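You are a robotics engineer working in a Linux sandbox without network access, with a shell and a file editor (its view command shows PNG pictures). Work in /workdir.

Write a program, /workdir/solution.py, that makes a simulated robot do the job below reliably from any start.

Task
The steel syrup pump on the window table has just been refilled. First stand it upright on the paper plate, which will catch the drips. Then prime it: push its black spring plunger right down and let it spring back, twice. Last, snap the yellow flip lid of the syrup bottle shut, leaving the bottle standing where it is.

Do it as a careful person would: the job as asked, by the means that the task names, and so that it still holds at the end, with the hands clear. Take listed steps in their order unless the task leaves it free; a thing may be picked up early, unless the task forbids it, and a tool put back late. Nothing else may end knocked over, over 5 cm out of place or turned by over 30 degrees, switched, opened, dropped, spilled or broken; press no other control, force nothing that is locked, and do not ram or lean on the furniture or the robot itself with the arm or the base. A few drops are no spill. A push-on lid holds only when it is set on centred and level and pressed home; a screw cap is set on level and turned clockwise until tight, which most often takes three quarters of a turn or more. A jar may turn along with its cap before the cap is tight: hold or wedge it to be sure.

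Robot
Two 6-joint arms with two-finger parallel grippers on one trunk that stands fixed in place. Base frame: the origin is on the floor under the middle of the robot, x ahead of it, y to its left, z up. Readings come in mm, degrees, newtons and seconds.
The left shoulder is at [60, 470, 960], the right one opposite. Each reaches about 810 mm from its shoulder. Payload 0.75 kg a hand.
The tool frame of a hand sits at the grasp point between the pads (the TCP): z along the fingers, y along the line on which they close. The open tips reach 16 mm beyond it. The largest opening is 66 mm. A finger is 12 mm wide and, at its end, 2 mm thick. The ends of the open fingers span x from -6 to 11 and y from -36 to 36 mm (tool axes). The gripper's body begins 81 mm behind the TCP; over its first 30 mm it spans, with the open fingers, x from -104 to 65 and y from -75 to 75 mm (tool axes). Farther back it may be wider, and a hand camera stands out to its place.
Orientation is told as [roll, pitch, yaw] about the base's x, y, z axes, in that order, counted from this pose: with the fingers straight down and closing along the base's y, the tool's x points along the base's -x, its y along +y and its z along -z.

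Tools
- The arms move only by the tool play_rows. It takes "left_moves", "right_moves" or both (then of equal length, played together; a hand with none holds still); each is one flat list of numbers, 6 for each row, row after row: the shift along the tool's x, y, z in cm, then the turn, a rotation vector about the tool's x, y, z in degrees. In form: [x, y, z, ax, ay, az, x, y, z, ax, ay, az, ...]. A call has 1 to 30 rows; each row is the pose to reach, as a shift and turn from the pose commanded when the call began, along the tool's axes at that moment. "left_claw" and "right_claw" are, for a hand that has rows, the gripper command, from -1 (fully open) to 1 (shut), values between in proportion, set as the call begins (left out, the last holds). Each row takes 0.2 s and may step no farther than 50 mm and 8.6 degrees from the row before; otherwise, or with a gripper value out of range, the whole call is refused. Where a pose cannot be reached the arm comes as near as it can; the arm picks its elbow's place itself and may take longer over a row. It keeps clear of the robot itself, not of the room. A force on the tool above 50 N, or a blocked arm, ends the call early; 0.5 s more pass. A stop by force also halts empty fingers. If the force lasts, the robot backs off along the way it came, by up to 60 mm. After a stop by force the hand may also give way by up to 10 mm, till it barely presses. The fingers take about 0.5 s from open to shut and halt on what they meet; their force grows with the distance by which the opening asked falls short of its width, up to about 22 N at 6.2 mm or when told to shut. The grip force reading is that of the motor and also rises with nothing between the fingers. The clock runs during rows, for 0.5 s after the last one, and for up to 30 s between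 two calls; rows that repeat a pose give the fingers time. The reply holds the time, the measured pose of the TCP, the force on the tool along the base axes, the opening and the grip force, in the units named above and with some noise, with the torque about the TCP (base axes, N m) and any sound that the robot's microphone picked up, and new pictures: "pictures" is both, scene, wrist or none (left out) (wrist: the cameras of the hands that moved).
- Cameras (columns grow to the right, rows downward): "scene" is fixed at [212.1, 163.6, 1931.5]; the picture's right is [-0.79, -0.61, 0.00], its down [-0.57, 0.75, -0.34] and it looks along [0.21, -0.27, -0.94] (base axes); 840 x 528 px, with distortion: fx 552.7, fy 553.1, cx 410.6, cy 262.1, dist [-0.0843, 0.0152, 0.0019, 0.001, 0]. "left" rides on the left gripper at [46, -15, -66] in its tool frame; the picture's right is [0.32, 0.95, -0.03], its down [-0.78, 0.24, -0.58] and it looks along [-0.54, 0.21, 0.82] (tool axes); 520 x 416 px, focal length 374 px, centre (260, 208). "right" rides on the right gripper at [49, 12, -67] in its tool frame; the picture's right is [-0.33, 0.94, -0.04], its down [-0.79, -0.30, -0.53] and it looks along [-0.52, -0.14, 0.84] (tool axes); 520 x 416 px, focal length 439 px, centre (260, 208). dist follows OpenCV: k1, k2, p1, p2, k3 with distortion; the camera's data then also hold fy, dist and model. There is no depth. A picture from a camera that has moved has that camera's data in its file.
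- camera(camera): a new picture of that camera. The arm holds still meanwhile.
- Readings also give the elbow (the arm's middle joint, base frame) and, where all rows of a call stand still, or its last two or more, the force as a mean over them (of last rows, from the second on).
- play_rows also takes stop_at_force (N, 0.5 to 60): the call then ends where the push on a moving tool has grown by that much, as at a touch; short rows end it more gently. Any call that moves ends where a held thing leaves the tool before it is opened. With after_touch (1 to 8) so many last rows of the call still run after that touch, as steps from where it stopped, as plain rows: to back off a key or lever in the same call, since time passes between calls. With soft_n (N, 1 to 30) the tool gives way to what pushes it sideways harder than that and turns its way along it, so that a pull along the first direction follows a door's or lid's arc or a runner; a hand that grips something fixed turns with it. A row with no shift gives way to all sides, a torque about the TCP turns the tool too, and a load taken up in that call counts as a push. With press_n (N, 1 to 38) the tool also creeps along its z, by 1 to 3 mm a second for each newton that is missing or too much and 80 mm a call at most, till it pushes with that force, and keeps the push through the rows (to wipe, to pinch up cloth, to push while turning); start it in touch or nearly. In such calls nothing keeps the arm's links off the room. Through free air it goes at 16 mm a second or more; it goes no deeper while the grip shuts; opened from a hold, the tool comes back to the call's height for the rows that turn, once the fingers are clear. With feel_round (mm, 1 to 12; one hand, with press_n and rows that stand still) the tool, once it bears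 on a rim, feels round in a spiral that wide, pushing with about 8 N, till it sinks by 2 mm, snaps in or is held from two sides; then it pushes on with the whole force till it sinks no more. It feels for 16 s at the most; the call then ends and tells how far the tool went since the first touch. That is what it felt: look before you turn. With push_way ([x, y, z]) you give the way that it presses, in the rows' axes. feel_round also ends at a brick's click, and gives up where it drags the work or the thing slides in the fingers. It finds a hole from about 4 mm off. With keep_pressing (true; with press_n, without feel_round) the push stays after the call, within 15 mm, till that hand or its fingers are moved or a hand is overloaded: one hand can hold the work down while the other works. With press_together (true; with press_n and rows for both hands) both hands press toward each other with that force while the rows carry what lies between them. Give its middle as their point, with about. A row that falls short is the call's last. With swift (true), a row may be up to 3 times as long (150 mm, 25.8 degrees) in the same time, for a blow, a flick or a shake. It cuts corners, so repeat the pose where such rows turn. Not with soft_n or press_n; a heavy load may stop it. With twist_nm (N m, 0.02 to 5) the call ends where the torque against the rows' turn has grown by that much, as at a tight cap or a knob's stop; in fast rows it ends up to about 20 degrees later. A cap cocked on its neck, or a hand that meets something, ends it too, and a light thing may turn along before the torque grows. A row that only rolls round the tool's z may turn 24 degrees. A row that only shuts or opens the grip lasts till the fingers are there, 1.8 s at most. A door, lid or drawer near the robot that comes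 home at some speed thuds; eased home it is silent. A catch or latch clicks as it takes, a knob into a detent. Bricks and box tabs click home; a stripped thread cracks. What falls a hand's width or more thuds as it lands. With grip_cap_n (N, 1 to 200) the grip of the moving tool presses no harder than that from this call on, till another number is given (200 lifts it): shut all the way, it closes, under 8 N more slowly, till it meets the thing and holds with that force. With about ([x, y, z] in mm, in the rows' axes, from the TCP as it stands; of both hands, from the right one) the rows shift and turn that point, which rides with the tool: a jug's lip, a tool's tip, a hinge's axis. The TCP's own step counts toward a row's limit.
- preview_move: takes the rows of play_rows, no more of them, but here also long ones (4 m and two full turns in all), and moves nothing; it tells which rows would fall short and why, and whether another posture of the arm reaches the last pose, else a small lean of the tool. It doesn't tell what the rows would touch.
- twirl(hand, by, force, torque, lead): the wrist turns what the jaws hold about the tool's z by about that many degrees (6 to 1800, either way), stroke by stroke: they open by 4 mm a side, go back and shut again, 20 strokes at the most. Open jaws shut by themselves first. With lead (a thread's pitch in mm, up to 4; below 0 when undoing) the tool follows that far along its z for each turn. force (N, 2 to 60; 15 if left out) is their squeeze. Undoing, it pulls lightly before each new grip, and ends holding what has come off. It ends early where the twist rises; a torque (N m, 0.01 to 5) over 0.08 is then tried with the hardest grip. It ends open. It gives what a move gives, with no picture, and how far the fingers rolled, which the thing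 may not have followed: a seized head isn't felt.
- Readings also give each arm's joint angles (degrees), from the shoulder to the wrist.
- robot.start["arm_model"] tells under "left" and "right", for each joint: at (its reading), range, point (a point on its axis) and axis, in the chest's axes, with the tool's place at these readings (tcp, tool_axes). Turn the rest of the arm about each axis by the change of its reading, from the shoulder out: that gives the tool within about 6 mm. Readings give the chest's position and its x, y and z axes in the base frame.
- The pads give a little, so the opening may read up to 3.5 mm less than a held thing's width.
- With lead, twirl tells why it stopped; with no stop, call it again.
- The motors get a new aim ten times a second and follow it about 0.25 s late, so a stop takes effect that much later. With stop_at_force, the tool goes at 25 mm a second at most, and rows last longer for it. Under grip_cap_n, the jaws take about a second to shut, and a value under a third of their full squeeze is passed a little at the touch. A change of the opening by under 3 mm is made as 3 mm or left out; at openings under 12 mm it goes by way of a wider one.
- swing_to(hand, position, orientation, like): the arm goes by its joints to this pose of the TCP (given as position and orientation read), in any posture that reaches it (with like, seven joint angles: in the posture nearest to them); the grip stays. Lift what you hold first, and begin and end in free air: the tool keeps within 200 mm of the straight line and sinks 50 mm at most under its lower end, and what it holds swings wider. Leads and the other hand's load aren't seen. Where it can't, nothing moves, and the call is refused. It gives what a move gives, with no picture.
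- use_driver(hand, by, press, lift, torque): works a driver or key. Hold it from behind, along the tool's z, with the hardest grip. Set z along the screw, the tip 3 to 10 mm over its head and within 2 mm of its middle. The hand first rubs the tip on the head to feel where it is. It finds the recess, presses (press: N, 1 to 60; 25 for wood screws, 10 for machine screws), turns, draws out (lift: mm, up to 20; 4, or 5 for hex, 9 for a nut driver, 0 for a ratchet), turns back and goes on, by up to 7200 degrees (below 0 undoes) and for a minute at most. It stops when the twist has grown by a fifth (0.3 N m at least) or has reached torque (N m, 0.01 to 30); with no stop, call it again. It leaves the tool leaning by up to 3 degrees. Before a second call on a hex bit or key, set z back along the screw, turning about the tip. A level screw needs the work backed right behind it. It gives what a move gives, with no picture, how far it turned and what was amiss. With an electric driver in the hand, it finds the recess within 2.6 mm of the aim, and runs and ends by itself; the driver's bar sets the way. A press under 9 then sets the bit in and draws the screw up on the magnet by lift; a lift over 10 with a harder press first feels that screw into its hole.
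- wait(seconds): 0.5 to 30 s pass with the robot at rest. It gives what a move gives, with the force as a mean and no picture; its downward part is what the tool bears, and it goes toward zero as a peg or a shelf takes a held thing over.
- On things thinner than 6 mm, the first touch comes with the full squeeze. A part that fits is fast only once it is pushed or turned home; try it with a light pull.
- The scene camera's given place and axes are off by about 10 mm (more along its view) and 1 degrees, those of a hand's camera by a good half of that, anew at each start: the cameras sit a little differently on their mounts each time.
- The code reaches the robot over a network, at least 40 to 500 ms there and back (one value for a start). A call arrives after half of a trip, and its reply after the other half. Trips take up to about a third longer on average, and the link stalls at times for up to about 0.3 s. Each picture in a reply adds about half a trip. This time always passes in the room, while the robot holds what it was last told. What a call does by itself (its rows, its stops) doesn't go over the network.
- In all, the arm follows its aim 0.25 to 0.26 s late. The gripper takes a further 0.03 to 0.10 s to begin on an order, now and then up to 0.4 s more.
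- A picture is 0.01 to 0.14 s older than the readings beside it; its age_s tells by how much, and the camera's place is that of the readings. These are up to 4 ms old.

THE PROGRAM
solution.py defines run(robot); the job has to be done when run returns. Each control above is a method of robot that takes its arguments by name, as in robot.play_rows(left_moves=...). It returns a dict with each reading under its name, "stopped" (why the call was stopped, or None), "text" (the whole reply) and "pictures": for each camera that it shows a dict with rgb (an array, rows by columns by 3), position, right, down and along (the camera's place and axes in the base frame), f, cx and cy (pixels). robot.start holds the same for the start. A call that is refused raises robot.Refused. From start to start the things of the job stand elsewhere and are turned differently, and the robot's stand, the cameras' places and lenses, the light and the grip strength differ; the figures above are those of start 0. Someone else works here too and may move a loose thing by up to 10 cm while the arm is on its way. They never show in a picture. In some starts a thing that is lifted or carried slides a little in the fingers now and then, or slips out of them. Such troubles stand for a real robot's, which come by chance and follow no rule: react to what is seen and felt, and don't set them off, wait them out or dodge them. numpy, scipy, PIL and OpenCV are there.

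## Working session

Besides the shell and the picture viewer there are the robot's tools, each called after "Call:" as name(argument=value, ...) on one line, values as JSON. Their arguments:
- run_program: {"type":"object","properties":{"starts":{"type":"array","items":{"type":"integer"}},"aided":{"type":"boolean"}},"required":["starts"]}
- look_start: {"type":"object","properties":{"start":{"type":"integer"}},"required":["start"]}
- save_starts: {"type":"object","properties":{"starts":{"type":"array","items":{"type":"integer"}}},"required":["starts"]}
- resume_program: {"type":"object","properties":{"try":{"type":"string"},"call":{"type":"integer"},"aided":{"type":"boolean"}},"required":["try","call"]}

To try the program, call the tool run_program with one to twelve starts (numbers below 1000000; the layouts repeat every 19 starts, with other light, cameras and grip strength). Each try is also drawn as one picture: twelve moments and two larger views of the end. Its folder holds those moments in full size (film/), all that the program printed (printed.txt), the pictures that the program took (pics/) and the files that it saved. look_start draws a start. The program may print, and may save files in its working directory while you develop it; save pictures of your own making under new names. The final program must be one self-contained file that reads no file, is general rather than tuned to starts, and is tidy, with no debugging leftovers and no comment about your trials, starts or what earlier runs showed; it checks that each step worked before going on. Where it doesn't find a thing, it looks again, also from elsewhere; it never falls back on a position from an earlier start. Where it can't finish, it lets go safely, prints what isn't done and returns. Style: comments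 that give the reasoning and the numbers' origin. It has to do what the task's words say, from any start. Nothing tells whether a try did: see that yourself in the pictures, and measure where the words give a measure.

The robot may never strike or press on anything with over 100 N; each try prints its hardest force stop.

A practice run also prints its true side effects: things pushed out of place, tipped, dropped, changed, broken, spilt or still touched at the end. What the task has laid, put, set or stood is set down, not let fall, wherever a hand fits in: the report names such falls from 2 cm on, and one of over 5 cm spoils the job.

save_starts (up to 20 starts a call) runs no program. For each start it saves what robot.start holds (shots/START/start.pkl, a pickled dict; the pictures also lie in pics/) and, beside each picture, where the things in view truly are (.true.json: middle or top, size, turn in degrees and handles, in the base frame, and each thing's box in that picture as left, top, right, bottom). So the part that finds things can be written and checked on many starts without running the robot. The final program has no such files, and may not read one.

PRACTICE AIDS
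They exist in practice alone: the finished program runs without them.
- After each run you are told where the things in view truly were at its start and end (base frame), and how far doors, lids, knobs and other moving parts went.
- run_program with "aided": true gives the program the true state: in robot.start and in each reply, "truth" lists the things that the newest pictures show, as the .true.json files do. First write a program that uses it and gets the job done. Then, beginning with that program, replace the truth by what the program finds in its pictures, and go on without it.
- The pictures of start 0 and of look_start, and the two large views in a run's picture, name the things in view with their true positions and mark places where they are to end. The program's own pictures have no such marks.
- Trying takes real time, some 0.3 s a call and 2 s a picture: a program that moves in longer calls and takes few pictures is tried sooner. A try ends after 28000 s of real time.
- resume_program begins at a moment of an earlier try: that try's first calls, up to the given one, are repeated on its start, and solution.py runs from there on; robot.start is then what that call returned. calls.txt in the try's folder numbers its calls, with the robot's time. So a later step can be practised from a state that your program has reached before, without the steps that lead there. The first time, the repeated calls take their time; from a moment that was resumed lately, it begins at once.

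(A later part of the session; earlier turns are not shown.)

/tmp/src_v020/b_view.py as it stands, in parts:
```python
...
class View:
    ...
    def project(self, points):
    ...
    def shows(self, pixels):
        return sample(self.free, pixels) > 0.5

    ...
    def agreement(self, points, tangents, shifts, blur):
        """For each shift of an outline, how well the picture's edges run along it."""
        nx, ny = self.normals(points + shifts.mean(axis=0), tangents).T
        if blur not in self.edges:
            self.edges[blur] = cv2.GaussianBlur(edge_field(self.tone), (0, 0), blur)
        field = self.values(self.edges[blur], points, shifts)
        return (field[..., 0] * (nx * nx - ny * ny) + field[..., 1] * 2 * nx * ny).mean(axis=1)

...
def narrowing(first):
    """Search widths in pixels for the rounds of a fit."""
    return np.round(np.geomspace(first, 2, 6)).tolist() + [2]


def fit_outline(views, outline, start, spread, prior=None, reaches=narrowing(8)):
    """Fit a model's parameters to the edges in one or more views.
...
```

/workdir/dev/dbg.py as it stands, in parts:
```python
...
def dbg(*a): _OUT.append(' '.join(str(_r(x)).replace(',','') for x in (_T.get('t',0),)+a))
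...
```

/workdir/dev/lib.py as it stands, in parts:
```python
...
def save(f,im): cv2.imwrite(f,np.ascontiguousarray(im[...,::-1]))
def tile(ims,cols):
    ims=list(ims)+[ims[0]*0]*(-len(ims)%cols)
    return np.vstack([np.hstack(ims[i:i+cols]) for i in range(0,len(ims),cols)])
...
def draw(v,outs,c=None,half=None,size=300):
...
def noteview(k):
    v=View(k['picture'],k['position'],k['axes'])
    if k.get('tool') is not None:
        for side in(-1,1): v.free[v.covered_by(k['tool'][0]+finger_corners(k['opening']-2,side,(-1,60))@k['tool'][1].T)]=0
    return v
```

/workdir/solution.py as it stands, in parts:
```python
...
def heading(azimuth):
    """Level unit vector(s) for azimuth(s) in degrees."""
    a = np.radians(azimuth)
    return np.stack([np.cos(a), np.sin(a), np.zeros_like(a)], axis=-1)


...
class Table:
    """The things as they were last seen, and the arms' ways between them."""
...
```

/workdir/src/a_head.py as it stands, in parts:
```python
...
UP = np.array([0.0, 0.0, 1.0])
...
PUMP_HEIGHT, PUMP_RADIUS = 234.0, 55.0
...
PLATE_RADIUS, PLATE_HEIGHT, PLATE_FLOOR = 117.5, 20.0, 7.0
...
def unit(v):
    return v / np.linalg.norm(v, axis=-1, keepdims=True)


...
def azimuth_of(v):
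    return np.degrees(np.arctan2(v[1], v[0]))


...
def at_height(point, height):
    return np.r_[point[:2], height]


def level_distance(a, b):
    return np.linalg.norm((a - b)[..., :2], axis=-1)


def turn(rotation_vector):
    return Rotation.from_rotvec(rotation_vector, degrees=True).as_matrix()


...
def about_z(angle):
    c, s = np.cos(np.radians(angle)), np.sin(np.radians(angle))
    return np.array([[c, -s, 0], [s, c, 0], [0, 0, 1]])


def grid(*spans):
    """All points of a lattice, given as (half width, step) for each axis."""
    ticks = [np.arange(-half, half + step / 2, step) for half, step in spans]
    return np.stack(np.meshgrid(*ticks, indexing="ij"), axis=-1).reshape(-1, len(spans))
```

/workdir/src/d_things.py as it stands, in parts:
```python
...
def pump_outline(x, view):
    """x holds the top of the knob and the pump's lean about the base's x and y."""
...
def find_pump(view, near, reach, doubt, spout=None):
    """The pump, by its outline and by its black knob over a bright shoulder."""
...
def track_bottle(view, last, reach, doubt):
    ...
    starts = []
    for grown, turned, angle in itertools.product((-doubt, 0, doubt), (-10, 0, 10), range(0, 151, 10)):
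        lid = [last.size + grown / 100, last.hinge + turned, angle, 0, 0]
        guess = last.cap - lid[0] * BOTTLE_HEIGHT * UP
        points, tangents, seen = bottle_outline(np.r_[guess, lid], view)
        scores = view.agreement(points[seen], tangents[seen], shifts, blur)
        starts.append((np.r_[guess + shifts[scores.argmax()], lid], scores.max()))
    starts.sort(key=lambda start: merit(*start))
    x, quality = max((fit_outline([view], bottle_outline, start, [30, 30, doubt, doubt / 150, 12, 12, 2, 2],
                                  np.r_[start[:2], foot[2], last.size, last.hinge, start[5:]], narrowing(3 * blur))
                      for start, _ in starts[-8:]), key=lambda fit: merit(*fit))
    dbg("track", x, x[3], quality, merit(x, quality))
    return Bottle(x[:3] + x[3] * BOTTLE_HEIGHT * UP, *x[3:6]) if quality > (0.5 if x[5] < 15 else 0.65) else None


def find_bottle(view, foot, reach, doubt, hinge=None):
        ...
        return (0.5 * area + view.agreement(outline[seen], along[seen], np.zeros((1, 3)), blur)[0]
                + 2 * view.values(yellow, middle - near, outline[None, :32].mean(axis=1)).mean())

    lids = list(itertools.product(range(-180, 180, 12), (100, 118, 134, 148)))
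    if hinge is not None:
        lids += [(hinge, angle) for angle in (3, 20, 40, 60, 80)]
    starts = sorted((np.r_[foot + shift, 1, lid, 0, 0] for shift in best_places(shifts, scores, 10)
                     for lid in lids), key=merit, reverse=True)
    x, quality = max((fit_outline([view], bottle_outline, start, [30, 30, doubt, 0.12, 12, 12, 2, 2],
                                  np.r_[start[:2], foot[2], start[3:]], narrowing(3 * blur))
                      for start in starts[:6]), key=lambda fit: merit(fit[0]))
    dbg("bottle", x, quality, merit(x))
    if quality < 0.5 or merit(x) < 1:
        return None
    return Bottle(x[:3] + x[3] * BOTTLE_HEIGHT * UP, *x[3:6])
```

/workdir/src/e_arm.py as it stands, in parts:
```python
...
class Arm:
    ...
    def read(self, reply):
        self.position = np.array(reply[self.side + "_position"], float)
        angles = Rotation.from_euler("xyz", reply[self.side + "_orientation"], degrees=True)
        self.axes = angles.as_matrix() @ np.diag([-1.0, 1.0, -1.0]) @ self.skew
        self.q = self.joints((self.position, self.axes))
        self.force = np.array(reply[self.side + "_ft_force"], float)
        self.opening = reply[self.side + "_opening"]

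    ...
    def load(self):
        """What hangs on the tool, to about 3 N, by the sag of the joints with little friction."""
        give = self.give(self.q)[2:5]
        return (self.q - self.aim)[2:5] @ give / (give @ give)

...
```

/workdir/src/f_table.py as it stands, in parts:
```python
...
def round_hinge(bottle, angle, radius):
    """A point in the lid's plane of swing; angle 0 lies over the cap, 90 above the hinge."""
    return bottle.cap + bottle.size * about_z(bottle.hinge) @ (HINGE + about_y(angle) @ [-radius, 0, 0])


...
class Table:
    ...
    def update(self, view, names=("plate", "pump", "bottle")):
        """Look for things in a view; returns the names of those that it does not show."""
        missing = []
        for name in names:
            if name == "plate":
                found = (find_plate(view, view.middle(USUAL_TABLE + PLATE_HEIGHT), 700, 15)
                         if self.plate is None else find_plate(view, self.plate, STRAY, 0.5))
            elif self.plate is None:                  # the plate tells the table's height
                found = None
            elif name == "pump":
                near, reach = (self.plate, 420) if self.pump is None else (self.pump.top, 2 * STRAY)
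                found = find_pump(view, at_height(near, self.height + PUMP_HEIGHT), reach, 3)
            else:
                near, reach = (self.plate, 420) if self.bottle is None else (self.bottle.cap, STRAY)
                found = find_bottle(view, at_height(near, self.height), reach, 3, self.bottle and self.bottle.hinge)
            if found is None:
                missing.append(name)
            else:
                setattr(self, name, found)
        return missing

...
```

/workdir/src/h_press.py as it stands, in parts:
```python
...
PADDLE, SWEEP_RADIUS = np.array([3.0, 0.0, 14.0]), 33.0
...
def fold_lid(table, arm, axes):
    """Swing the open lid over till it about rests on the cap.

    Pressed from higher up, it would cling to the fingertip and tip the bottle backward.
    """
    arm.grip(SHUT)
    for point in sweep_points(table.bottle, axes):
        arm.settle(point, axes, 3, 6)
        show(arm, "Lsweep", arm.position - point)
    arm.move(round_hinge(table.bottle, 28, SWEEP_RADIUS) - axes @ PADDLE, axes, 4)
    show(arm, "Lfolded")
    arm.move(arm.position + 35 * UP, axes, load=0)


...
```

View /workdir/pics/v11.png

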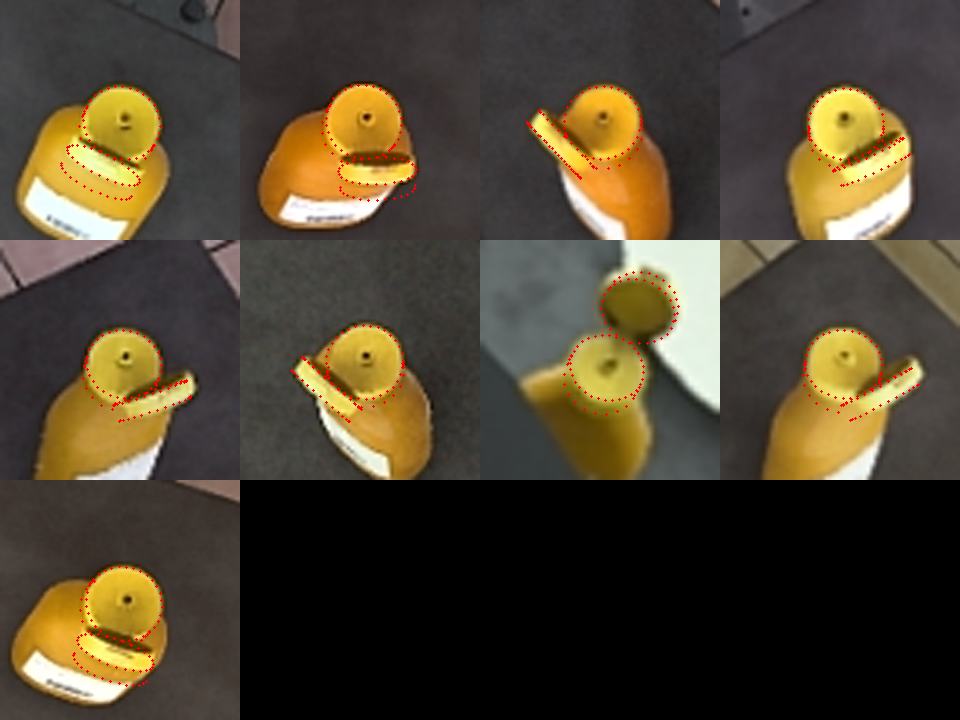

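```bash
cd /workdir && python - <<'E'
import re
def sub(f,a,b):
    s=open(f).read(); assert s.count(a)==1,(f,a,s.count(a)); open(f,'w').write(s.replace(a,b))
sub('src/d_things.py','[30, 30, doubt, 0.12, 12','[30, 30, doubt, 0.08, 12')
sub('src/d_things.py','doubt / 150','doubt / 300')
sub('src/f_table.py','''                found = find_pump(view, at_height(near, self.height + PUMP_HEIGHT), reach, 3)
''','''                found = find_pump(view, at_height(near, self.height + PUMP_HEIGHT), reach, 3)
                if found and level_distance(found.top, self.plate) < PLATE_RADIUS:
                    sight = view.position - found.top         # higher up, and so nearer the camera
                    found = found._replace(top=found.top + sight * PLATE_FLOOR / sight[2])
''')
sub('src/h_press.py','round_hinge(table.bottle, 28, SWEEP_RADIUS)','round_hinge(table.bottle, 30, SWEEP_RADIUS)')
E
python dev/v6.py 026 020 | cut -c1-200; sh dev/mk.sh
```

```text
020_start10 194.7  [-21.  20.   4.  -4.   1.   1.  64.] size 0.99 true angle 110 False
0 24 mean [-7.  5. -2. -3. -1. -1. 87.] std [ 9. 16.  4.  3.  3.  3.  4.] minq 79.0
1 20 mean [-5.  4.  0. -3. -0. -1. 84.] std [8. 9. 5. 3. 3. 2. 7.] minq 64.0
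2 38 mean [-2.  2. -2. -2. -1. -3. 78.] std [6. 5. 5. 3. 3. 4. 9.] minq 63.0
[[104. 104. 110. 103. 109.  98. 107. 107.  96. 101.  97. 104. 109. 104. 110.  98.  96.  96. 107.]
 [ 99.  99. 105. 103. 105. 100. 105. 102.  97.  97.  97.  97. 105.  99. 105. 101.  97.  98. 102.]
 [113. 103. 106. 102. 110. 100. 106. 102.  99. 106.  96. 100. 112. 104. 108.  98.  98.  97. 106.]]
[-2.5701877548660597, 0.1930362616055252] [3.0269304730989073, 3.3124342828106794]
```

Call:
run_program(starts=[1017,2003,3011,4567,5123,6001,7777,8124,9999,12345,54322,99980], aided=true)

```text
start 1017: the program ran to its end; ended at 286 s after 131 calls; force stops 0; side effects: none; picture: runs/027_start1017/film.png
truly, at the start (base frame, mm): maple syrup pump middle [269.0, -948.0, 863.0], turned 118.0 degrees; paper plate middle [449.0, -851.0, 773.0], turned -136.0 degrees; maple syrup pump head middle [289.0, -938.0, 987.0], slid to -0.0 (shut 0.0, open 13.0); cane syrup bottle flip lid middle [410.0, -657.0, 950.0], turned to 109.6 degrees (shut 0.0, open 150.0)
truly, at the end (base frame, mm): maple syrup pump middle [422.0, -871.0, 870.0], turned 127.0 degrees; paper plate middle [448.0, -851.0, 773.0], turned -135.0 degrees; maple syrup pump head middle [439.0, -858.0, 994.0], slid to -0.0 (shut 0.0, open 13.0); cane syrup bottle flip lid middle [392.0, -634.0, 936.0], turned to 0.0 degrees (shut 0.0, open 150.0); cane syrup bottle middle [392.0, -635.0, 847.0], turned -141.0 degrees
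truly, parts that move: maple syrup pump head slides from 0 (shut) to 13 (open) mm: -0 at the start, -0 to 13 on the way, -0 at the end; cane syrup bottle flip lid turns from 0 (shut) to 150 (open) degrees: 109.6 at the start, 0 to 109.6 on the way, 0 at the end

start 2003: the program ran to its end; ended at 286 s after 128 calls; force stops 0; side effects: none; picture: runs/027_start2003/film.png
truly, at the start (base frame, mm): maple syrup pump middle [569.0, -107.0, 871.0], turned 167.0 degrees; paper plate middle [584.0, 116.0, 781.0], turned -140.0 degrees; maple syrup pump head middle [574.0, -86.0, 995.0], slid to -0.0 (shut 0.0, open 13.0); cane syrup bottle flip lid middle [418.0, 183.0, 959.0], turned to 133.7 degrees (shut 0.0, open 150.0); cane syrup bottle middle [381.0, 181.0, 859.0], turned -87.0 degrees
truly, at the end (base frame, mm): maple syrup pump middle [570.0, 83.0, 879.0], turned 159.0 degrees; paper plate middle [585.0, 117.0, 781.0], turned -140.0 degrees; maple syrup pump head middle [578.0, 103.0, 1002.0], slid to -0.0 (shut 0.0, open 13.0); cane syrup bottle flip lid middle [381.0, 181.0, 950.0], turned to -0.0 degrees (shut 0.0, open 150.0); cane syrup bottle middle [381.0, 181.0, 859.0], turned -87.0 degrees
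truly, parts that move: maple syrup pump head slides from 0 (shut) to 13 (open) mm: -0 at the start, -0 to 13 on the way, -0 at the end; cane syrup bottle flip lid turns from 0 (shut) to 150 (open) degrees: 133.7 at the start, -0 to 133.8 on the way, -0 at the end

start 3011: the program ran to its end; ended at 228 s after 123 calls; force stops 0; side effects: none; picture: runs/027_start3011/film.png
truly, at the start (base frame, mm): maple syrup pump middle [509.0, -142.0, 871.0], turned 78.0 degrees; paper plate middle [574.0, 82.0, 781.0], turned -102.0 degrees; maple syrup pump head middle [531.0, -147.0, 994.0], slid to -0.0 (shut 0.0, open 13.0); cane syrup bottle flip lid middle [403.0, 176.0, 952.0], turned to 123.1 degrees (shut 0.0, open 150.0); cane syrup bottle middle [370.0, 179.0, 854.0], turned -95.0 degrees
truly, at the end (base frame, mm): maple syrup pump middle [546.0, 79.0, 878.0], turned 75.0 degrees; paper plate middle [574.0, 82.0, 781.0], turned -102.0 degrees; maple syrup pump head middle [567.0, 74.0, 1001.0], slid to -0.0 (shut 0.0, open 13.0); cane syrup bottle flip lid middle [370.0, 179.0, 941.0], turned to -0.0 degrees (shut 0.0, open 150.0); cane syrup bottle middle [370.0, 179.0, 854.0], turned -95.0 degrees
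truly, parts that move: maple syrup pump head slides from 0 (shut) to 13 (open) mm: -0 at the start, -0 to 13 on the way, -0 at the end; cane syrup bottle flip lid turns from 0 (shut) to 150 (open) degrees: 123.1 at the start, -0 to 123.2 on the way, -0 at the end

start 4567: the program ran to its end; ended at 275 s after 135 calls; force stops 1, the hardest at 50 N; side effects: none; picture: runs/027_start4567/film.png
truly, at the start (base frame, mm): maple syrup pump middle [525.0, -275.0, 864.0], turned -8.0 degrees; paper plate middle [573.0, -57.0, 774.0], turned 176.0 degrees; maple syrup pump head middle [522.0, -296.0, 987.0], slid to -0.0 (shut 0.0, open 13.0); cane syrup bottle flip lid middle [404.0, 20.0, 934.0], turned to 130.7 degrees (shut 0.0, open 150.0); cane syrup bottle middle [371.0, 21.0, 842.0], turned -91.0 degrees
truly, at the end (base frame, mm): maple syrup pump middle [557.0, -41.0, 871.0], turned 17.0 degrees; paper plate middle [573.0, -57.0, 774.0], turned 176.0 degrees; maple syrup pump head middle [563.0, -62.0, 994.0], slid to -0.0 (shut 0.0, open 13.0); cane syrup bottle flip lid middle [371.0, 21.0, 925.0], turned to -0.0 degrees (shut 0.0, open 150.0)
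truly, parts that move: maple syrup pump head slides from 0 (shut) to 13 (open) mm: -0 at the start, -0 to 13 on the way, -0 at the end; cane syrup bottle flip lid turns from 0 (shut) to 150 (open) degrees: 130.7 at the start, -0 to 130.8 on the way, -0 at the end

start 5123: the program ran to its end; ended at 239 s after 128 calls; force stops 0; side effects: none; picture: runs/027_start5123/film.png
truly, at the start (base frame, mm): maple syrup pump middle [539.0, -416.0, 863.0], turned 150.0 degrees; paper plate middle [618.0, -212.0, 773.0], turned -34.0 degrees; maple syrup pump head middle [550.0, -397.0, 986.0], slid to -0.0 (shut 0.0, open 13.0); cane syrup bottle flip lid middle [461.0, -104.0, 941.0], turned to 139.8 degrees (shut 0.0, open 150.0)
truly, at the end (base frame, mm): maple syrup pump middle [603.0, -234.0, 870.0], turned 156.0 degrees; paper plate middle [618.0, -211.0, 773.0], turned -34.0 degrees; maple syrup pump head middle [612.0, -214.0, 993.0], slid to -0.0 (shut 0.0, open 13.0); cane syrup bottle flip lid middle [425.0, -100.0, 935.0], turned to -0.0 degrees (shut 0.0, open 150.0)
truly, parts that move: maple syrup pump head slides from 0 (shut) to 13 (open) mm: -0 at the start, -0 to 13 on the way, -0 at the end; cane syrup bottle flip lid turns from 0 (shut) to 150 (open) degrees: 139.8 at the start, 0 to 139.9 on the way, -0 at the end

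start 6001: the program ran to its end; ended at 334 s after 164 calls; force stops 0; side effects: none; picture: runs/027_start6001/film.png
truly, at the start (base frame, mm): maple syrup pump middle [500.0, -204.0, 873.0], turned -161.0 degrees; paper plate middle [554.0, 42.0, 783.0], turned -59.0 degrees; maple syrup pump head middle [493.0, -184.0, 997.0], slid to -0.0 (shut 0.0, open 13.0); cane syrup bottle flip lid middle [384.0, 115.0, 944.0], turned to 120.0 degrees (shut 0.0, open 150.0); cane syrup bottle middle [354.0, 116.0, 851.0], turned -92.0 degrees
truly, at the end (base frame, mm): maple syrup pump middle [561.0, 19.0, 881.0], turned -144.0 degrees; paper plate middle [553.0, 40.0, 783.0], turned -60.0 degrees; maple syrup pump head middle [548.0, 37.0, 1004.0], slid to -0.0 (shut 0.0, open 13.0); cane syrup bottle flip lid middle [354.0, 116.0, 933.0], turned to -0.0 degrees (shut 0.0, open 150.0)
truly, parts that move: maple syrup pump head slides from 0 (shut) to 13 (open) mm: -0 at the start, -0 to 13 on the way, -0 at the end; cane syrup bottle flip lid turns from 0 (shut) to 150 (open) degrees: 120 at the start, -0 to 120.1 on the way, -0 at the end

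start 7777: the program ran to its end; ended at 251 s after 132 calls; force stops 1, the hardest at 50 N; side effects: none; picture: runs/027_start7777/film.png
truly, at the start (base frame, mm): maple syrup pump middle [513.0, -211.0, 875.0], turned 155.0 degrees; paper plate middle [585.0, -10.0, 785.0], turned 96.0 degrees; maple syrup pump head middle [522.0, -192.0, 998.0], slid to -0.0 (shut 0.0, open 13.0); cane syrup bottle flip lid middle [426.0, 99.0, 952.0], turned to 130.6 degrees (shut 0.0, open 150.0); cane syrup bottle middle [393.0, 102.0, 857.0], turned -95.0 degrees
truly, at the end (base frame, mm): maple syrup pump middle [567.0, -27.0, 882.0], turned 154.0 degrees; paper plate middle [585.0, -10.0, 785.0], turned 96.0 degrees; maple syrup pump head middle [577.0, -7.0, 1006.0], slid to -0.0 (shut 0.0, open 13.0); cane syrup bottle flip lid middle [392.0, 102.0, 943.0], turned to -0.0 degrees (shut 0.0, open 150.0)
truly, parts that move: maple syrup pump head slides from 0 (shut) to 13 (open) mm: -0 at the start, -0 to 13 on the way, -0 at the end; cane syrup bottle flip lid turns from 0 (shut) to 150 (open) degrees: 130.6 at the start, -0 to 130.7 on the way, -0 at the end

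start 8124: the program ran to its end; ended at 240 s after 130 calls; force stops 0; side effects: none; picture: runs/027_start8124/film.png
truly, at the start (base frame, mm): maple syrup pump middle [523.0, -259.0, 879.0], turned -125.0 degrees; paper plate middle [553.0, -24.0, 789.0], turned -169.0 degrees; maple syrup pump head middle [505.0, -246.0, 1002.0], slid to -0.0 (shut 0.0, open 13.0); cane syrup bottle flip lid middle [398.0, 54.0, 976.0], turned to 115.6 degrees (shut 0.0, open 150.0); cane syrup bottle middle [365.0, 56.0, 868.0], turned -93.0 degrees
truly, at the end (base frame, mm): maple syrup pump middle [566.0, -36.0, 886.0], turned -119.0 degrees; paper plate middle [553.0, -25.0, 789.0], turned -169.0 degrees; maple syrup pump head middle [547.0, -25.0, 1009.0], slid to -0.0 (shut 0.0, open 13.0); cane syrup bottle flip lid middle [365.0, 56.0, 962.0], turned to -0.0 degrees (shut 0.0, open 150.0)
truly, parts that move: maple syrup pump head slides from 0 (shut) to 13 (open) mm: -0 at the start, -0 to 13 on the way, -0 at the end; cane syrup bottle flip lid turns from 0 (shut) to 150 (open) degrees: 115.6 at the start, -0 to 115.6 on the way, -0 at the end

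start 9999: the program ran to its end; ended at 250 s after 131 calls; force stops 0; side effects: none; picture: runs/027_start9999/film.png
truly, at the start (base frame, mm): maple syrup pump middle [533.0, -243.0, 867.0], turned 89.0 degrees; paper plate middle [549.0, -13.0, 777.0], turned -71.0 degrees; maple syrup pump head middle [555.0, -244.0, 991.0], slid to -0.0 (shut 0.0, open 13.0); cane syrup bottle flip lid middle [375.0, 42.0, 939.0], turned to 120.0 degrees (shut 0.0, open 150.0); cane syrup bottle middle [345.0, 40.0, 845.0], turned -86.0 degrees
truly, at the end (base frame, mm): maple syrup pump middle [531.0, -18.0, 874.0], turned 100.0 degrees; paper plate middle [549.0, -13.0, 777.0], turned -70.0 degrees; maple syrup pump head middle [552.0, -15.0, 998.0], slid to -0.0 (shut 0.0, open 13.0); cane syrup bottle flip lid middle [345.0, 40.0, 928.0], turned to -0.0 degrees (shut 0.0, open 150.0)
truly, parts that move: maple syrup pump head slides from 0 (shut) to 13 (open) mm: -0 at the start, -0 to 13 on the way, -0 at the end; cane syrup bottle flip lid turns from 0 (shut) to 150 (open) degrees: 120 at the start, -0 to 120 on the way, -0 at the end

start 12345: the program ran to its end; ended at 250 s after 122 calls; force stops 0; side effects: none; picture: runs/027_start12345/film.png
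truly, at the start (base frame, mm): maple syrup pump middle [514.0, -89.0, 876.0], turned 163.0 degrees; paper plate middle [562.0, 125.0, 786.0], turned -130.0 degrees; maple syrup pump head middle [521.0, -68.0, 1000.0], slid to -0.0 (shut 0.0, open 13.0); cane syrup bottle flip lid middle [392.0, 220.0, 945.0], turned to 143.1 degrees (shut 0.0, open 150.0); cane syrup bottle middle [357.0, 222.0, 856.0], turned -93.0 degrees
truly, at the end (base frame, mm): maple syrup pump middle [548.0, 105.0, 883.0], turned 161.0 degrees; paper plate middle [563.0, 126.0, 786.0], turned -130.0 degrees; maple syrup pump head middle [556.0, 125.0, 1007.0], slid to -0.0 (shut 0.0, open 13.0); cane syrup bottle flip lid middle [356.0, 222.0, 940.0], turned to -0.0 degrees (shut 0.0, open 150.0); cane syrup bottle middle [357.0, 222.0, 856.0], turned -93.0 degrees
truly, parts that move: maple syrup pump head slides from 0 (shut) to 13 (open) mm: -0 at the start, -0 to 13 on the way, -0 at the end; cane syrup bottle flip lid turns from 0 (shut) to 150 (open) degrees: 143.1 at the start, -0 to 143.1 on the way, -0 at the end

start 54322: the program ran to its end; ended at 296 s after 127 calls; force stops 0; side effects: none; picture: runs/027_start54322/film.png
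truly, at the start (base frame, mm): maple syrup pump middle [527.0, -63.0, 869.0], turned 7.0 degrees; paper plate middle [563.0, 139.0, 779.0], turned 128.0 degrees; maple syrup pump head middle [530.0, -85.0, 992.0], slid to -0.0 (shut 0.0, open 13.0); cane syrup bottle flip lid middle [393.0, 224.0, 943.0], turned to 148.6 degrees (shut 0.0, open 150.0); cane syrup bottle middle [356.0, 223.0, 852.0], turned -88.0 degrees
truly, at the end (base frame, mm): maple syrup pump middle [570.0, 157.0, 876.0], turned -17.0 degrees; paper plate middle [563.0, 139.0, 779.0], turned 128.0 degrees; maple syrup pump head middle [563.0, 136.0, 999.0], slid to -0.0 (shut 0.0, open 13.0); cane syrup bottle flip lid middle [355.0, 222.0, 939.0], turned to -0.0 degrees (shut 0.0, open 150.0); cane syrup bottle middle [356.0, 222.0, 852.0], turned -88.0 degrees
truly, parts that move: maple syrup pump head slides from 0 (shut) to 13 (open) mm: -0 at the start, -0 to 13 on the way, -0 at the end; cane syrup bottle flip lid turns from 0 (shut) to 150 (open) degrees: 148.6 at the start, 0 to 148.7 on the way, -0 at the end

start 99980: the program ran to its end; ended at 238 s after 128 calls; force stops 0; side effects: none; picture: runs/027_start99980/film.png
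truly, at the start (base frame, mm): maple syrup pump middle [519.0, -45.0, 869.0], turned -44.0 degrees; paper plate middle [570.0, 179.0, 779.0], turned 161.0 degrees; maple syrup pump head middle [504.0, -61.0, 992.0], slid to -0.0 (shut 0.0, open 13.0); cane syrup bottle flip lid middle [407.0, 266.0, 944.0], turned to 120.0 degrees (shut 0.0, open 150.0); cane syrup bottle middle [377.0, 269.0, 848.0], turned -95.0 degrees
truly, at the end (base frame, mm): maple syrup pump middle [585.0, 185.0, 876.0], turned -61.0 degrees; paper plate middle [571.0, 179.0, 779.0], turned 161.0 degrees; maple syrup pump head middle [566.0, 175.0, 999.0], slid to -0.0 (shut 0.0, open 13.0); cane syrup bottle flip lid middle [376.0, 269.0, 933.0], turned to -0.0 degrees (shut 0.0, open 150.0); cane syrup bottle middle [377.0, 269.0, 848.0], turned -95.0 degrees
truly, parts that move: maple syrup pump head slides from 0 (shut) to 13 (open) mm: -0 at the start, -0 to 13 on the way, -0 at the end; cane syrup bottle flip lid turns from 0 (shut) to 150 (open) degrees: 120 at the start, -0 to 120 on the way, -0 at the end
```

```bash
cd /workdir && python dev/sum.py 027 | cut -c1-260
```

```text
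027_start1017 carry r h36-41 tilt2 F24 e2.1 rel3>1 err [-4 -9] arm [6 0] out67 seen32/68 | r538 13.0@28/40 e5.5 d-2.9 s0 13.0@23/45 e6.9 d-3.0 s-0 | r70 (114 0.85) | r80 (114 0.76) (115 0.77) fold8/0 F-3 (6 0.87) F7 tilt0 d-2 (-5 0.63) q0.75
027_start2003 carry r h31-45 tilt4 F39 e4.0 rel6>2 err [-14  -1] arm [6 0] out63 seen35/65 | l640 13.0@34/44 e7.5 d-0.5 s-0 13.0@37/39 e5.4 d0.1 s-0 | l-90 (135 0.90) (138 0.88) fold7/0 F-3 (6 0.77) F24 tilt0 d1 (-7 0.68) q0.69
027_start3011 carry r h29-45 tilt4 F42 e2.2 rel5>2 err [-10   1] arm [6 0] out74 seen30/73 | l626 13.0@25/40 e3.5 d1.7 s2 13.0@14/28 e3.8 d0.2 s1 | l-90 (127 0.91) | l-90 (129 0.90) (130 0.81) fold9/0 F-2 (9 0.78) F17 tilt1 d-1 (-4 0.64) q0.71
027_start4567 carry r h37-47 tilt2 F26 e2.1 rel2>0 err [-11  -1] arm [5 0] out81 seen22/83 | r639 13.0@30/41 e5.7 d-1.0 s1 13.0@25/41 e6.2 d-2.2 s0 | l-90 (128 0.92) (128 0.88) fold6/0 F4 (-3 0.87) F50 tilt3 d3 (-7 0.73) q0.73
      255.7    !! {'stopped': 'stopped in row 2 (left hand): the force on the tool passed its limit at 50 N (the readings are from after the stop); 
027_start5123 carry r h33-41 tilt2 F25 e1.7 rel3>0 err [-6  2] arm [5 0] out73 seen26/74 | r594 13.0@39/46 e6.0 d0.1 s-1 13.0@37/42 e6.3 d-0.3 s-1 | l-80 (138 0.88) (142 0.91) fold5/0 F-5 (-1 0.77) F10 tilt0 d3 (2 0.63) q0.79
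027_start6001 carry rr h28-55 tilt12 F34 e3.0 rel7>8 rel1>0 err [-2  4] arm [6 0] out79 seen24/77 | l664 13.0@35/44 e7.2 d-1.1 s-1 13.0@34/44 e7.6 d-0.9 s0 | l-90 (120 0.95) (121 0.95) fold6/0 F-3 (-2 0.86) F20 tilt1 d2 (-8 0.72) q0.72
      210.1    !! {'stopped': 'stopped in row 2 (left hand): the arm was blocked (hand on something outside); the commanded pose is now the measured
027_start7777 carry r h36-45 tilt4 F31 e2.1 rel0>0 err [-2  8] arm [ 6 -1] out77 seen27/74 | r673 13.0@29/41 e6.7 d-1.4 s-1 13.0@36/44 e5.9 d-1.4 s-0 | l-100 (125 0.90) (126 0.82) fold8/0 F-4 (8 0.86) F33 tilt2 d-1 (-6 0.72) q0.70
      131.7    !! {'stopped': 'stopped in row 3 (right hand): the force on the tool passed its limit at 50 N (the readings are from after the stop);
027_start8124 carry r h37-43 tilt3 F32 e1.9 rel0>0 err [-3  6] arm [ 6 -1] out83 seen18/83 | r670 13.0@30/42 e7.4 d-0.8 s-0 13.0@36/37 e6.0 d-0.7 s-1 | l-90 (111 0.81) (112 0.81) fold5/0 F-1 (-1 0.78) F35 tilt1 d1 (-0 0.65) q0.66
027_start9999 carry r h34-42 tilt2 F30 e1.9 rel3>0 err [ 0 -6] arm [ 6 -1] out81 seen21/81 | r651 13.0@30/38 e6.6 d-2.0 s-1 13.0@28/51 e7.3 d-1.8 s1 | l-90 (117 0.88) (118 0.79) fold9/0 F3 (-1 0.79) F14 tilt3 d-2 (-8 0.68) q0.76
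027_start12345 carry r h34-48 tilt3 F39 e2.6 rel4>1 err [-3  7] arm [7 0] out76 seen27/73 | l600 13.0@28/37 e4.5 d-0.6 s-1 13.0@19/40 e4.8 d-0.7 s-0 | l-90 (142 0.86) | l-100 (143 0.85) (145 0.82) fold-0/0 F8 (-6 0.64) q0.72
027_start54322 carry l h37-43 tilt1 F37 e3.0 rel2>1 err [4 0] arm [6 1] out81 seen20/80 | l600 13.0@31/39 e6.0 d-0.2 s-1 13.0@32/44 e6.7 d-0.0 s-0 | l-100 (146 0.92) (148 0.94) fold5/0 F9 (-1 0.78) F13 tilt0 d2 (-6 0.71) q0.75
027_start99980 carry l h35-42 tilt1 F32 e2.9 rel2>1 err [ 6 -6] arm [6 0] out85 seen19/81 | l602 13.0@28/45 e6.9 d-0.2 s-1 13.0@42/49 e7.6 d-0.1 s-1 | l-90 (120 0.88) (122 0.87) fold5/0 F-1 (-1 0.87) F15 tilt1 d5 (-7 0.69) q0.77
```

```bash
cd /workdir && sed -n '/Lfolded/,$p' runs/027_start4567/dbg.txt | cut -c1-170 | head -24; echo; sed -n '/ shut /,/backed/p' runs/027_start6001/dbg.txt | cut -c1-150 | head -24; echo; awk '$1>186 && $1<222' runs/027_start6001/dbg.txt | cut -c1-170
```

```text
225.3 Lfolded p [356.9 27.8 944.6] e [0.25 -0.25 0.57 -0.1] F [5 -4 4] 0.0 | 6.0 [371.0 21.0] 921.0 0 -91.0
231.5 track [368.0 16.1 765.7 1.0 -6.2 -2.9 -1.0 0.1] 0.98 0.87 1.34
231.5 Lseen [368.0 16.1 924.2] p [383.5 52.9 987.2] e [1.82 0.63 0.86 -0.49] F [3 -2 -8] 66.1 | 6.0 [371.0 21.0] 921.0 0 -91.0
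239.4 press 35.37 [0.0 0.0] p [357.6 27.1 960.5] e [-0.41 0.6 0.82 -0.48] F [-6 7 2] 0.0 | 6.0 [371.0 21.0] 921.0 0 -91.0
240.7 press 26.73 [-0.4 0.4] p [357.2 27.5 952.0] e [-0.16 -0.52 1.09 0.0] F [2 -1 5] 0.0 | 6.0 [371.0 21.0] 921.0 0 -91.0
242.1 press 19.17 [-1.9 1.3] p [355.7 28.4 944.4] e [-0.19 -0.44 0.9 0.15] F [2 -2 5] 0.0 | 5.9 [371.0 21.0] 921.0 0 -91.0
243.5 press 18.59 [1.9 0.6] p [359.5 27.7 943.7] e [-0.75 -0.65 0.52 0.05] F [4 -1 11] 0.0 | 5.6 [369.0 21.0] 922.0 2 -91.0
244.6 press 18.65 [1.8 0.1] p [359.4 27.2 943.7] e [-1.32 -0.83 -0.35 -0.16] F [4 -4 14] 0.0 | 5.4 [368.0 21.0] 922.0 2 -91.0
245.8 press 18.21 [0.6 0.2] p [358.2 27.3 943.3] e [-1.87 -1.08 -0.92 0.11] F [0 1 17] 0.0 | 4.9 [368.0 21.0] 922.0 3 -91.0
247.0 press 18.31 [0.6 -0.2] p [358.2 26.9 943.4] e [-2.5 -1.2 -1.4 0.3] F [0 1 22] 0.0 | 5.0 [367.0 21.0] 922.0 3 -91.0
248.5 press 18.31 [-0.2 -0.6] p [357.4 26.5 943.4] e [-3.3 -0.5 -1.9 0.2] F [-7 8 23] 0.0 | 5.0 [367.0 21.0] 923.0 3 -91.0
249.7 press 17.93 [1.1 -0.4] p [358.7 26.7 943.1] e [-3.9 -0.9 -1.5 0.3] F [-7 8 28] 0.0 | 4.6 [368.0 21.0] 922.0 2 -91.0
251.0 press 18.09 [1.4 -0.9] p [359.0 26.2 943.2] e [-4.6 -1.9 -1.6 -0.1] F [6 -3 35] 0.0 | 4.6 [368.0 21.0] 922.0 2 -91.0
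252.2 press 17.99 [0.7 -0.9] p [358.3 26.2 943.1] e [-5.1 -2.3 -1.8 -0.1] F [7 -7 40] 0.0 | 4.2 [368.0 21.0] 922.0 2 -91.0
253.3 press 18.11 [0.0 -0.9] p [357.6 26.2 943.2] e [-5.8 -1.7 -2.2 0.2] F [-12 9 38] 0.0 | 4.3 [368.0 21.0] 922.0 2 -91.0
254.5 press 18.01 [0.1 -0.6] p [357.7 26.5 943.1] e [-6.4 -2.7 -2.5 0.7] F [2 0 50] 0.0 | 4.0 [368.0 21.0] 922.0 2 -91.0
255.7    !! {'stopped': 'stopped in row 2 (left hand): the force on the tool passed its limit at 50 N (the readings are from after the stop); 
259.0 released p [358.0 26.6 963.8] e [-0.54 0.35 0.23 0.06] F [-4 2 0] 0.0 | -0.0 [371.0 21.0] 921.0 0 -91.0
263.4 track [367.2 16.0 765.4 1.0 -7.1 -6.9 -1.1 0.1] 0.98 0.73 1.19
263.4 Lseen [367.2 16.0 923.7] p [386.2 56.4 987.6] e [1.15 0.38 -0.05 0.08] F [-2 0 -9] 66.1 | -0.0 [371.0 21.0] 921.0 0 -91.0
263.4 travel left [0.0 -19.0 90.0 0.0 109.0 0.0] [[446 0] [164 8] [320 16] [500 25] [700 35]]
274.4 plate [575.8 -65.2 783.5] 0.9 0.73
274.4 pump [562.8 -53.5 997.2 0.1 -0.5] 0.92 0.65
274.4 bottle [373.5 9.3 763.4 1.0 -7.1 -2.5 0.1 0.1] 1.0 2.15

56.8 shut p [497.5 -193.2 970.2] e [0.01 0.01 -0.03 0.04] F [-1 1 0] 28.3 | 0.2 [2.5 -11.8 36.8] 0.0 0
59.5 bear p [499.8 -190.8 1013.5] e [1.96 1.48 -1.15 -1.6] F [-8 -4 -14] 28.0 | -0.0 [-0.8 -18.2 34.5] 31.0 12
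59.5 plate [548.1 49.4 792.3] 1.0 1.0
59.5 bottle [350.2 124.3 772.2 1.0 -3.0 116.5 -0.1 -0.2] 0.91 2.3
62.9 bear p [517.2 -161.9 1016.7] e [1.39 1.72 -1.33 -1.01] F [-17 -9 -12] 28.0 | -0.0 [-0.2 -18.1 35.3] 34.0 11
65.5 bear p [536.5 -132.2 1010.9] e [1.43 1.69 -1.51 -1.23] F [-18 -11 -12] 28.0 | -0.0 [0.5 -17.8 35.1] 29.0 10
68.0 bear p [547.6 -98.1 1009.5] e [1.63 1.74 -1.46 -1.26] F [-18 -11 -12] 28.0 | -0.0 [0.4 -16.9 35.5] 28.0 10
70.3 bear p [556.3 -65.1 1009.5] e [1.71 1.86 -1.56 -1.46] F [-20 -15 -12] 28.0 | -0.0 [0.7 -16.9 35.5] 28.0 9
72.6 bear p [562.6 -32.5 1010.4] e [1.87 1.88 -1.88 -1.2] F [-21 -16 -12] 28.0 | -0.0 [1.4 -17.5 34.6] 29.0 9
74.8 bear p [564.4 2.6 1010.0] e [2.2 1.8 -1.0 -1.0] F [-21 -19 -13] 28.0 | -0.0 [1.6 -16.6 35.0] 28.0 10
77.2 bear p [561.1 35.6 1010.8] e [2.2 1.9 -0.9 -1.3] F [-22 -22 -13] 28.0 | -0.0 [1.9 -16.6 35.2] 29.0 9
77.2 carried [8.4 -21.4 214.0] [-2.9 -4.9 -45.5] 58.66 [40.5 42.7 72.5 143.7 29.9 29.4]
77.2 hanging 0
77.2 plate [548.1 49.4 792.3] 0.94 0.82
77.2 bottle [350.3 124.5 772.2 1.0 -3.3 116.6 -0.2 -0.2] 0.94 2.36
81.5 lowered p [562.4 37.1 983.6] e [2.2 1.7 -1.5 -1.2] F [-20 -18 -9] 28.0 | -0.0 [2.6 -16.1 35.4] 4.0 7
84.1 unloaded p [562.7 37.1 983.2] e [-0.35 -0.49 -0.58 -0.16] F [1 1 6] 28.0 | -0.0 [2.3 -16.1 35.8] 4.0 7
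86.2 righted p [553.0 31.0 983.4] e [1.61 -0.67 0.12 0.01] F [17 18 -4] 28.0 | -0.0 [2.0 -16.0 35.6] 4.0 8
87.9 opened p [554.4 29.0 982.0] e [1.61 -0.51 0.1 -0.01] F [12 10 -5] 65.8 | -0.0 [24.6 21.0 32.0] 7.0 0
91.4 backed p [518.2 -29.4 983.1] e [1.8 -0.33 -0.08 -0.34] F [12 11 -8] 65.8 | -0.0 [60.8 79.4 30.9] 7.0 0
135.4 shut p [575.6 62.3 974.4] e [0.02 -0.05 -0.14 0.11] F [2 2 0] 29.1 | -0.0 [4.4 -11.3 39.6] 7.0 0
138.5 bear p [577.0 65.1 1021.8] e [3.0 1.5 -1.7 -1.2] F [-8 -6 -14] 29.1 | -0.0 [4.0 -13.1 38.2] 48.0 4
138.5 plate [544.8 48.7 790.4] 0.84 0.77
138.5 bottle [347.5 124.3 770.4 1.0 -2.5 116.9 -0.1 -0.2] 0.91 2.39

192.6 press 31.37 [0.0 0.0] p [559.1 24.0 1035.7] e [3.0 -0.8 -1.4 0.6] F [0 1 -8] 0.0 | -0.0 [1.9 -5.0 -21.7] 7.0 0
193.8 press 24.03 [-1.9 0.2] p [557.2 24.2 1028.5] e [2.5 -1.3 -1.7 0.5] F [8 -10 0] 0.0 | -0.0 [3.8 -5.2 -14.5] 7.0 0
195.1 press 20.63 [-0.6 0.4] p [558.5 24.4 1025.0] e [1.83 -1.31 -1.53 0.3] F [10 -12 3] 0.0 | 1.5 [2.5 -5.4 -12.0] 7.0 0
196.3 press 18.9 [-0.6 0.3] p [558.5 24.3 1023.2] e [1.18 -1.32 -1.04 -0.18] F [9 -10 7] 0.0 | 3.2 [2.5 -5.3 -12.2] 7.0 0
197.8 press 16.53 [-1.2 0.5] p [557.9 24.5 1020.9] e [-1.01 -1.57 -0.71 -0.15] F [-8 7 10] 0.0 | 5.6 [3.1 -5.5 -11.9] 7.0 0
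198.9 press 15.52 [-1.3 -0.1] p [557.8 23.9 1019.9] e [-1.7 -2.0 -1.1 0.1] F [-6 7 13] 0.0 | 6.6 [3.2 -4.9 -11.9] 7.0 0
200.0 press 14.1 [0.7 0.4] p [559.8 24.4 1018.4] e [-2.3 -2.1 -0.7 -0.3] F [4 -6 22] 0.0 | 7.8 [1.2 -5.4 -11.4] 7.0 0
201.3 press 12.78 [0.1 0.7] p [559.2 24.7 1017.1] e [-3.1 -2.0 -0.2 -0.7] F [4 -7 25] 0.0 | 9.3 [1.8 -5.7 -12.1] 7.0 0
202.4 press 11.76 [0.3 1.0] p [559.4 25.0 1016.1] e [-3.7 -2.5 -0.1 -0.7] F [0 -1 26] 0.0 | 10.2 [1.6 -6.0 -12.1] 7.0 0
203.5 press 9.85 [0.2 1.0] p [559.3 25.0 1014.2] e [-4.2 -2.9 0.1 -0.6] F [-4 6 26] 0.0 | 12.1 [1.7 -6.0 -12.2] 7.0 0
204.8 press 8.88 [-0.1 0.2] p [559.0 24.2 1013.2] e [-3.2 -3.2 0.3 -0.8] F [16 -20 35] 0.0 | 13.0 [2.0 -5.2 -12.2] 7.0 0
206.4 press 8.9 [-0.1 -0.2] p [559.0 23.8 1013.2] e [-5.5 -3.4 0.3 -1.3] F [-2 -2 38] 0.0 | 13.0 [2.0 -4.8 -12.2] 7.0 0
207.7 press 8.85 [-0.1 1.6] p [559.0 25.6 1013.2] e [-6.3 -2.8 0.3 -1.4] F [-21 24 30] 0.0 | 13.0 [2.0 -6.6 -12.2] 7.0 0
208.7 press 8.95 [-0.3 1.4] p [558.8 25.4 1013.3] e [-7.2 -3.0 0.3 -1.1] F [-14 16 39] 0.0 | 13.0 [2.2 -6.4 -12.3] 7.0 0
210.1    !! {'stopped': 'stopped in row 2 (left hand): the arm was blocked (hand on something outside); the commanded pose is now the measured
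212.8 released p [559.6 23.2 1037.4] e [0.0 -0.05 -0.17 0.7] F [-16 19 -6] 0.0 | -0.0 [1.4 -4.2 -23.4] 7.0 0
212.8 stroke -1.15
217.2 pump [565.2 20.5 1014.8 -0.2 -0.1] 0.82 0.43
217.2 sprung -0.58
```

```bash
cd /workdir && cat dev/t4.py; time python dev/t4.py 026 027 | cut -c1-160
```

```text
exec(open('/workdir/dev/lib.py').read())
for d in sorted(sum((glob.glob(f'/workdir/runs/{a}*') for a in sys.argv[1:]),[])):
    L=pickle.load(open(d+'/log.pkl','rb')); arms={s:Arm(Fake(L[0][2]),s) for s in('left','right')}; H=[]
    for n,k,r in L:
        if n=='note' and k['tag']=='hand' and 20<k['opening']<36 and H:
            v=noteview(k); p,ax=k['tool']; off=dip_of(ax[:,2])-H[-1][0]; R=about_z(azimuth_of(ax[:,2]))
            x,q=max((fit_outline([v],pump_outline,np.r_[p+32*UP+dx*ax[:,2],t*ax[:2,1]],[8,8,8,6,6],None,narrowing(24)) for dx in(-5,0,4) for t in(-6,0,4)),key=lambda f:f[1])
            print(d[-11:],'dip %.0f %.0f'%(H[0][0]+off,H[-1][0]+off),'tilt %.0f %.0f %.1f'%(H[0][1],H[1][1],H[-1][1]),'cam %.1f'%np.degrees(-turn(np.r_[x[3:],0])[:,2]@R[:,0]),'top %.0f'%((x[:3]-p)@R[:,0]),'grip %.0f'%H[-1][2]); H=[]
        if n!='play_rows': continue
        s='left' if 'left_moves' in k else 'right'; a=arms[s]; a.read(r); T={t['name']:t for t in r['truth']}
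        if not holds_pump(a) or 'paper plate' not in T and False: continue
        if T['maple syrup pump']['foot_top_z'][0]<795: continue
        ax=unit(np.subtract(T['maple syrup pump']['centre'],T['maple syrup pump head']['handles'][0]))
        H.append((dip_of(a.axes[:,2]),np.degrees(ax@heading(azimuth_of(a.axes[:,2]))),r[s+'_grip_force']))
026_start10 dip -3 -2 tilt -0 -0 -2.3 cam -0.2 top -3 grip 22
026_start13 dip -2 -2 tilt -1 -2 -3.1 cam -1.2 top -3 grip 31
026_start29 dip -3 -2 tilt 0 -0 -1.8 cam 0.3 top -5 grip 22
026_start30 dip -4 -2 tilt 2 1 -0.5 cam -0.7 top -5 grip 24
026_start33 dip -2 -3 tilt 0 1 1.2 cam 0.9 top -5 grip 21
026_start34 dip -3 -2 tilt 1 1 0.1 cam -0.1 top -3 grip 28
026_start35 dip -3 -1 tilt 0 -0 -1.9 cam -1.0 top -4 grip 22
/026_start4 dip -3 5 tilt 2 0 -8.6 cam -7.3 top -1 grip 20
/026_start4 dip -3 -3 tilt 0 -0 -0.1 cam 0.0 top -6 grip 18
7_start1017 dip -3 -3 tilt 2 1 -0.3 cam 1.1 top -9 grip 28
_start12345 dip -3 -2 tilt 0 1 -2.1 cam -0.9 top -4 grip 24
7_start2003 dip -2 -1 tilt -3 -3 -4.0 cam -4.4 top -4 grip 25
7_start3011 dip -2 -2 tilt -1 -1 -3.8 cam -4.9 top -2 grip 17
7_start4567 dip -2 -2 tilt 2 2 0.6 cam 0.9 top -1 grip 23
7_start5123 dip -3 -1 tilt 2 1 -1.3 cam -2.7 top -3 grip 24
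_start54322 dip -3 -2 tilt 1 1 0.4 cam -0.6 top -5 grip 18
7_start6001 dip -3 -1 tilt 12 11 9.2 cam 9.4 top -11 grip 30
7_start6001 dip -4 -1 tilt 4 2 2.0 cam -13.1 top 8 grip 31
7_start7777 dip -3 -2 tilt 4 4 1.9 cam 2.2 top -5 grip 32
7_start8124 dip -3 -2 tilt 3 2 0.6 cam 0.1 top -5 grip 31
_start99980 dip -3 -2 tilt 1 1 0.4 cam -0.1 top -5 grip 28
7_start9999 dip -3 -2 tilt 2 0 -1.0 cam -3.3 top -3 grip 24
real	0m11.309s
user	0m10.312s
sys	0m0.427s
```

```bash
cd /workdir && cat > dev/t5.py <<'E'
exec(open('/workdir/dev/lib.py').read())
import time
def held(v,p,ax):
    starts=[]; R=about_z(azimuth_of(ax[:,2]))
    shifts=grid((12,1.5),(3,1.5),(6,1.5))@R.T
    for t in range(-18,19,3):
        x=np.r_[p+33*UP-4*R[:,0],t*R[:2,1]]
        P,T,seen=pump_outline(x,v); seen&=v.shows(v.project(P))
        sc=v.agreement(P[seen],T[seen],shifts,4.0)
        x[:3]+=shifts[sc.argmax()]; starts.append((sc.max(),x))
    starts.sort(key=lambda s:-s[0])
    return max((fit_outline([v],pump_outline,x,[8,8,8,6,6],None,narrowing(12)) for _,x in starts[:5]),key=lambda f:f[1])
ims=[];E=[]
for d in sorted(sum((glob.glob(f'/workdir/runs/{a}*') for a in sys.argv[1:]),[])):
    L=pickle.load(open(d+'/log.pkl','rb'))
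    for n,k,r in L:
        if n=='note' and k['tag']=='hand' and 20<k['opening']<36:
            v=noteview(k); p,ax=k['tool']; R=about_z(azimuth_of(ax[:,2])); T=k['truth']
            tr=np.degrees(unit(np.subtract(T['maple syrup pump']['centre'],T['maple syrup pump head']['handles'][0]))@R)
            x,q=held(v,p,ax); c=np.degrees(-turn(np.r_[x[3:],0])[:,2]@R); E.append(np.r_[(c-tr)[:2],q])
            if abs(c[0]-tr[0])>3 or abs(tr[0])>6:
                print(d[-11:],tr[:2],c[:2],round(q,2),(x[:3]-p)@R); P,_,seen=pump_outline(x,v); ims.append(draw(v,[P[seen]],size=330))
print(len(E),np.mean(E,0),np.std(E,0),np.min(E,0)); save('pics/t5.png',tile(ims[-6:],3))
E
time python dev/t5.py 023 024 025 026 027
```

```text
024_start23 [-1.75  1.92] [-13.47   4.41] 0.35 [ 0.38 -0.49 28.28]
025_start32 [-6.09  0.68] [-4.4 -0.3] 0.23 [-5.49  0.87 31.42]
/026_start4 [-8.57  0.55] [-7.92 -0.48] 0.52 [-0.89 -0.49 32.89]
7_start6001 [ 9.19 -0.38] [9.41 0.66] 0.46 [-11.37  -0.31  32.98]
7_start8124 [ 0.6 -0.1] [ 4.01 -0.47] 0.56 [-5.49  0.67 33.67]
42 [-0.21 -0.08  0.59] [2.31 0.79 0.13] [-11.72  -1.75   0.23]
real	0m13.798s
user	0m13.159s
sys	0m0.369s
```

View /workdir/pics/t5.png

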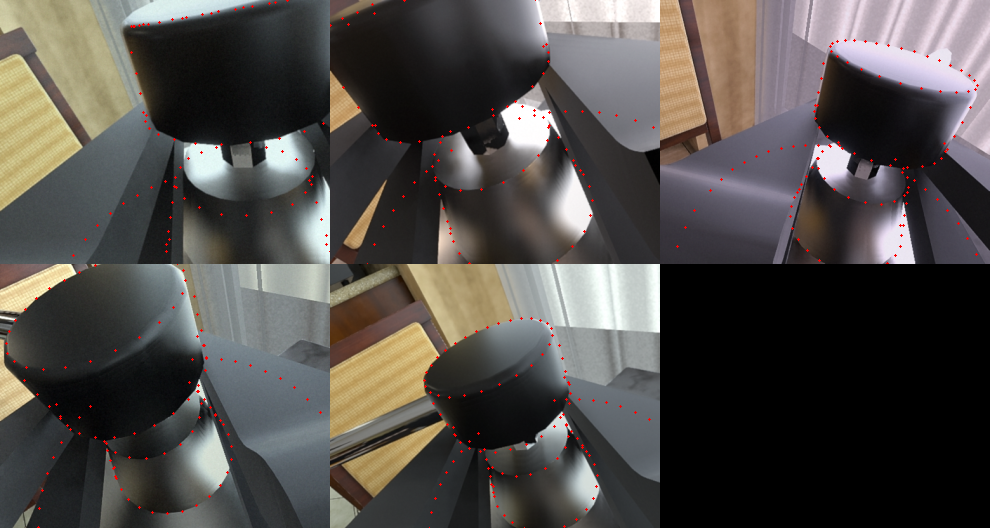

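```bash
cd /workdir && cat dev/only1.py; cat > dev/fake.py <<'E'

# fake moves: beliefs are offset until a trigger, as if the thing had stood elsewhere before
_F={}
_update=Table.update
def _upd(self,view,names=("plate","pump","bottle")):
    if 'seed' not in _F:
        rng=np.random.default_rng(int(self.robot.start['pictures']['scene']['rgb'].sum())); _F['seed']=1
        _F['plate']=rng.uniform(70,100)*heading(rng.uniform(0,360)); _F['bottle']=rng.uniform(60,100)*heading(rng.uniform(0,360)); _F['n']=0
        dbg('TROUBLE fake',_F['plate'],_F['bottle'])
    if list(names)==["plate","bottle"]: _F['n']+=1
    old=self.plate
    m=_update(self,view,names)
    if _F['n']<2 and self.plate is not old: self.plate=self.plate+_F['plate']
    return m
Table.update=_upd
_ab=approach_bottle
def approach_bottle(table):
    if 'bottle' in _F: table.bottle=table.bottle._replace(cap=table.bottle.cap+_F.pop('bottle'))
    return _ab(table)
def _skip(table): table.strokes=2
STEPS={place_pump:'place',_skip:'skip',shut_lid:'lid'}
_run0=run
def run(robot):
    _F.clear(); _run0(robot)
E
cat src/*.py dev/fake.py dev/dbg.py > solution.py
```

```text
STEPS = {place_pump: "stand the pump on the plate"}
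```

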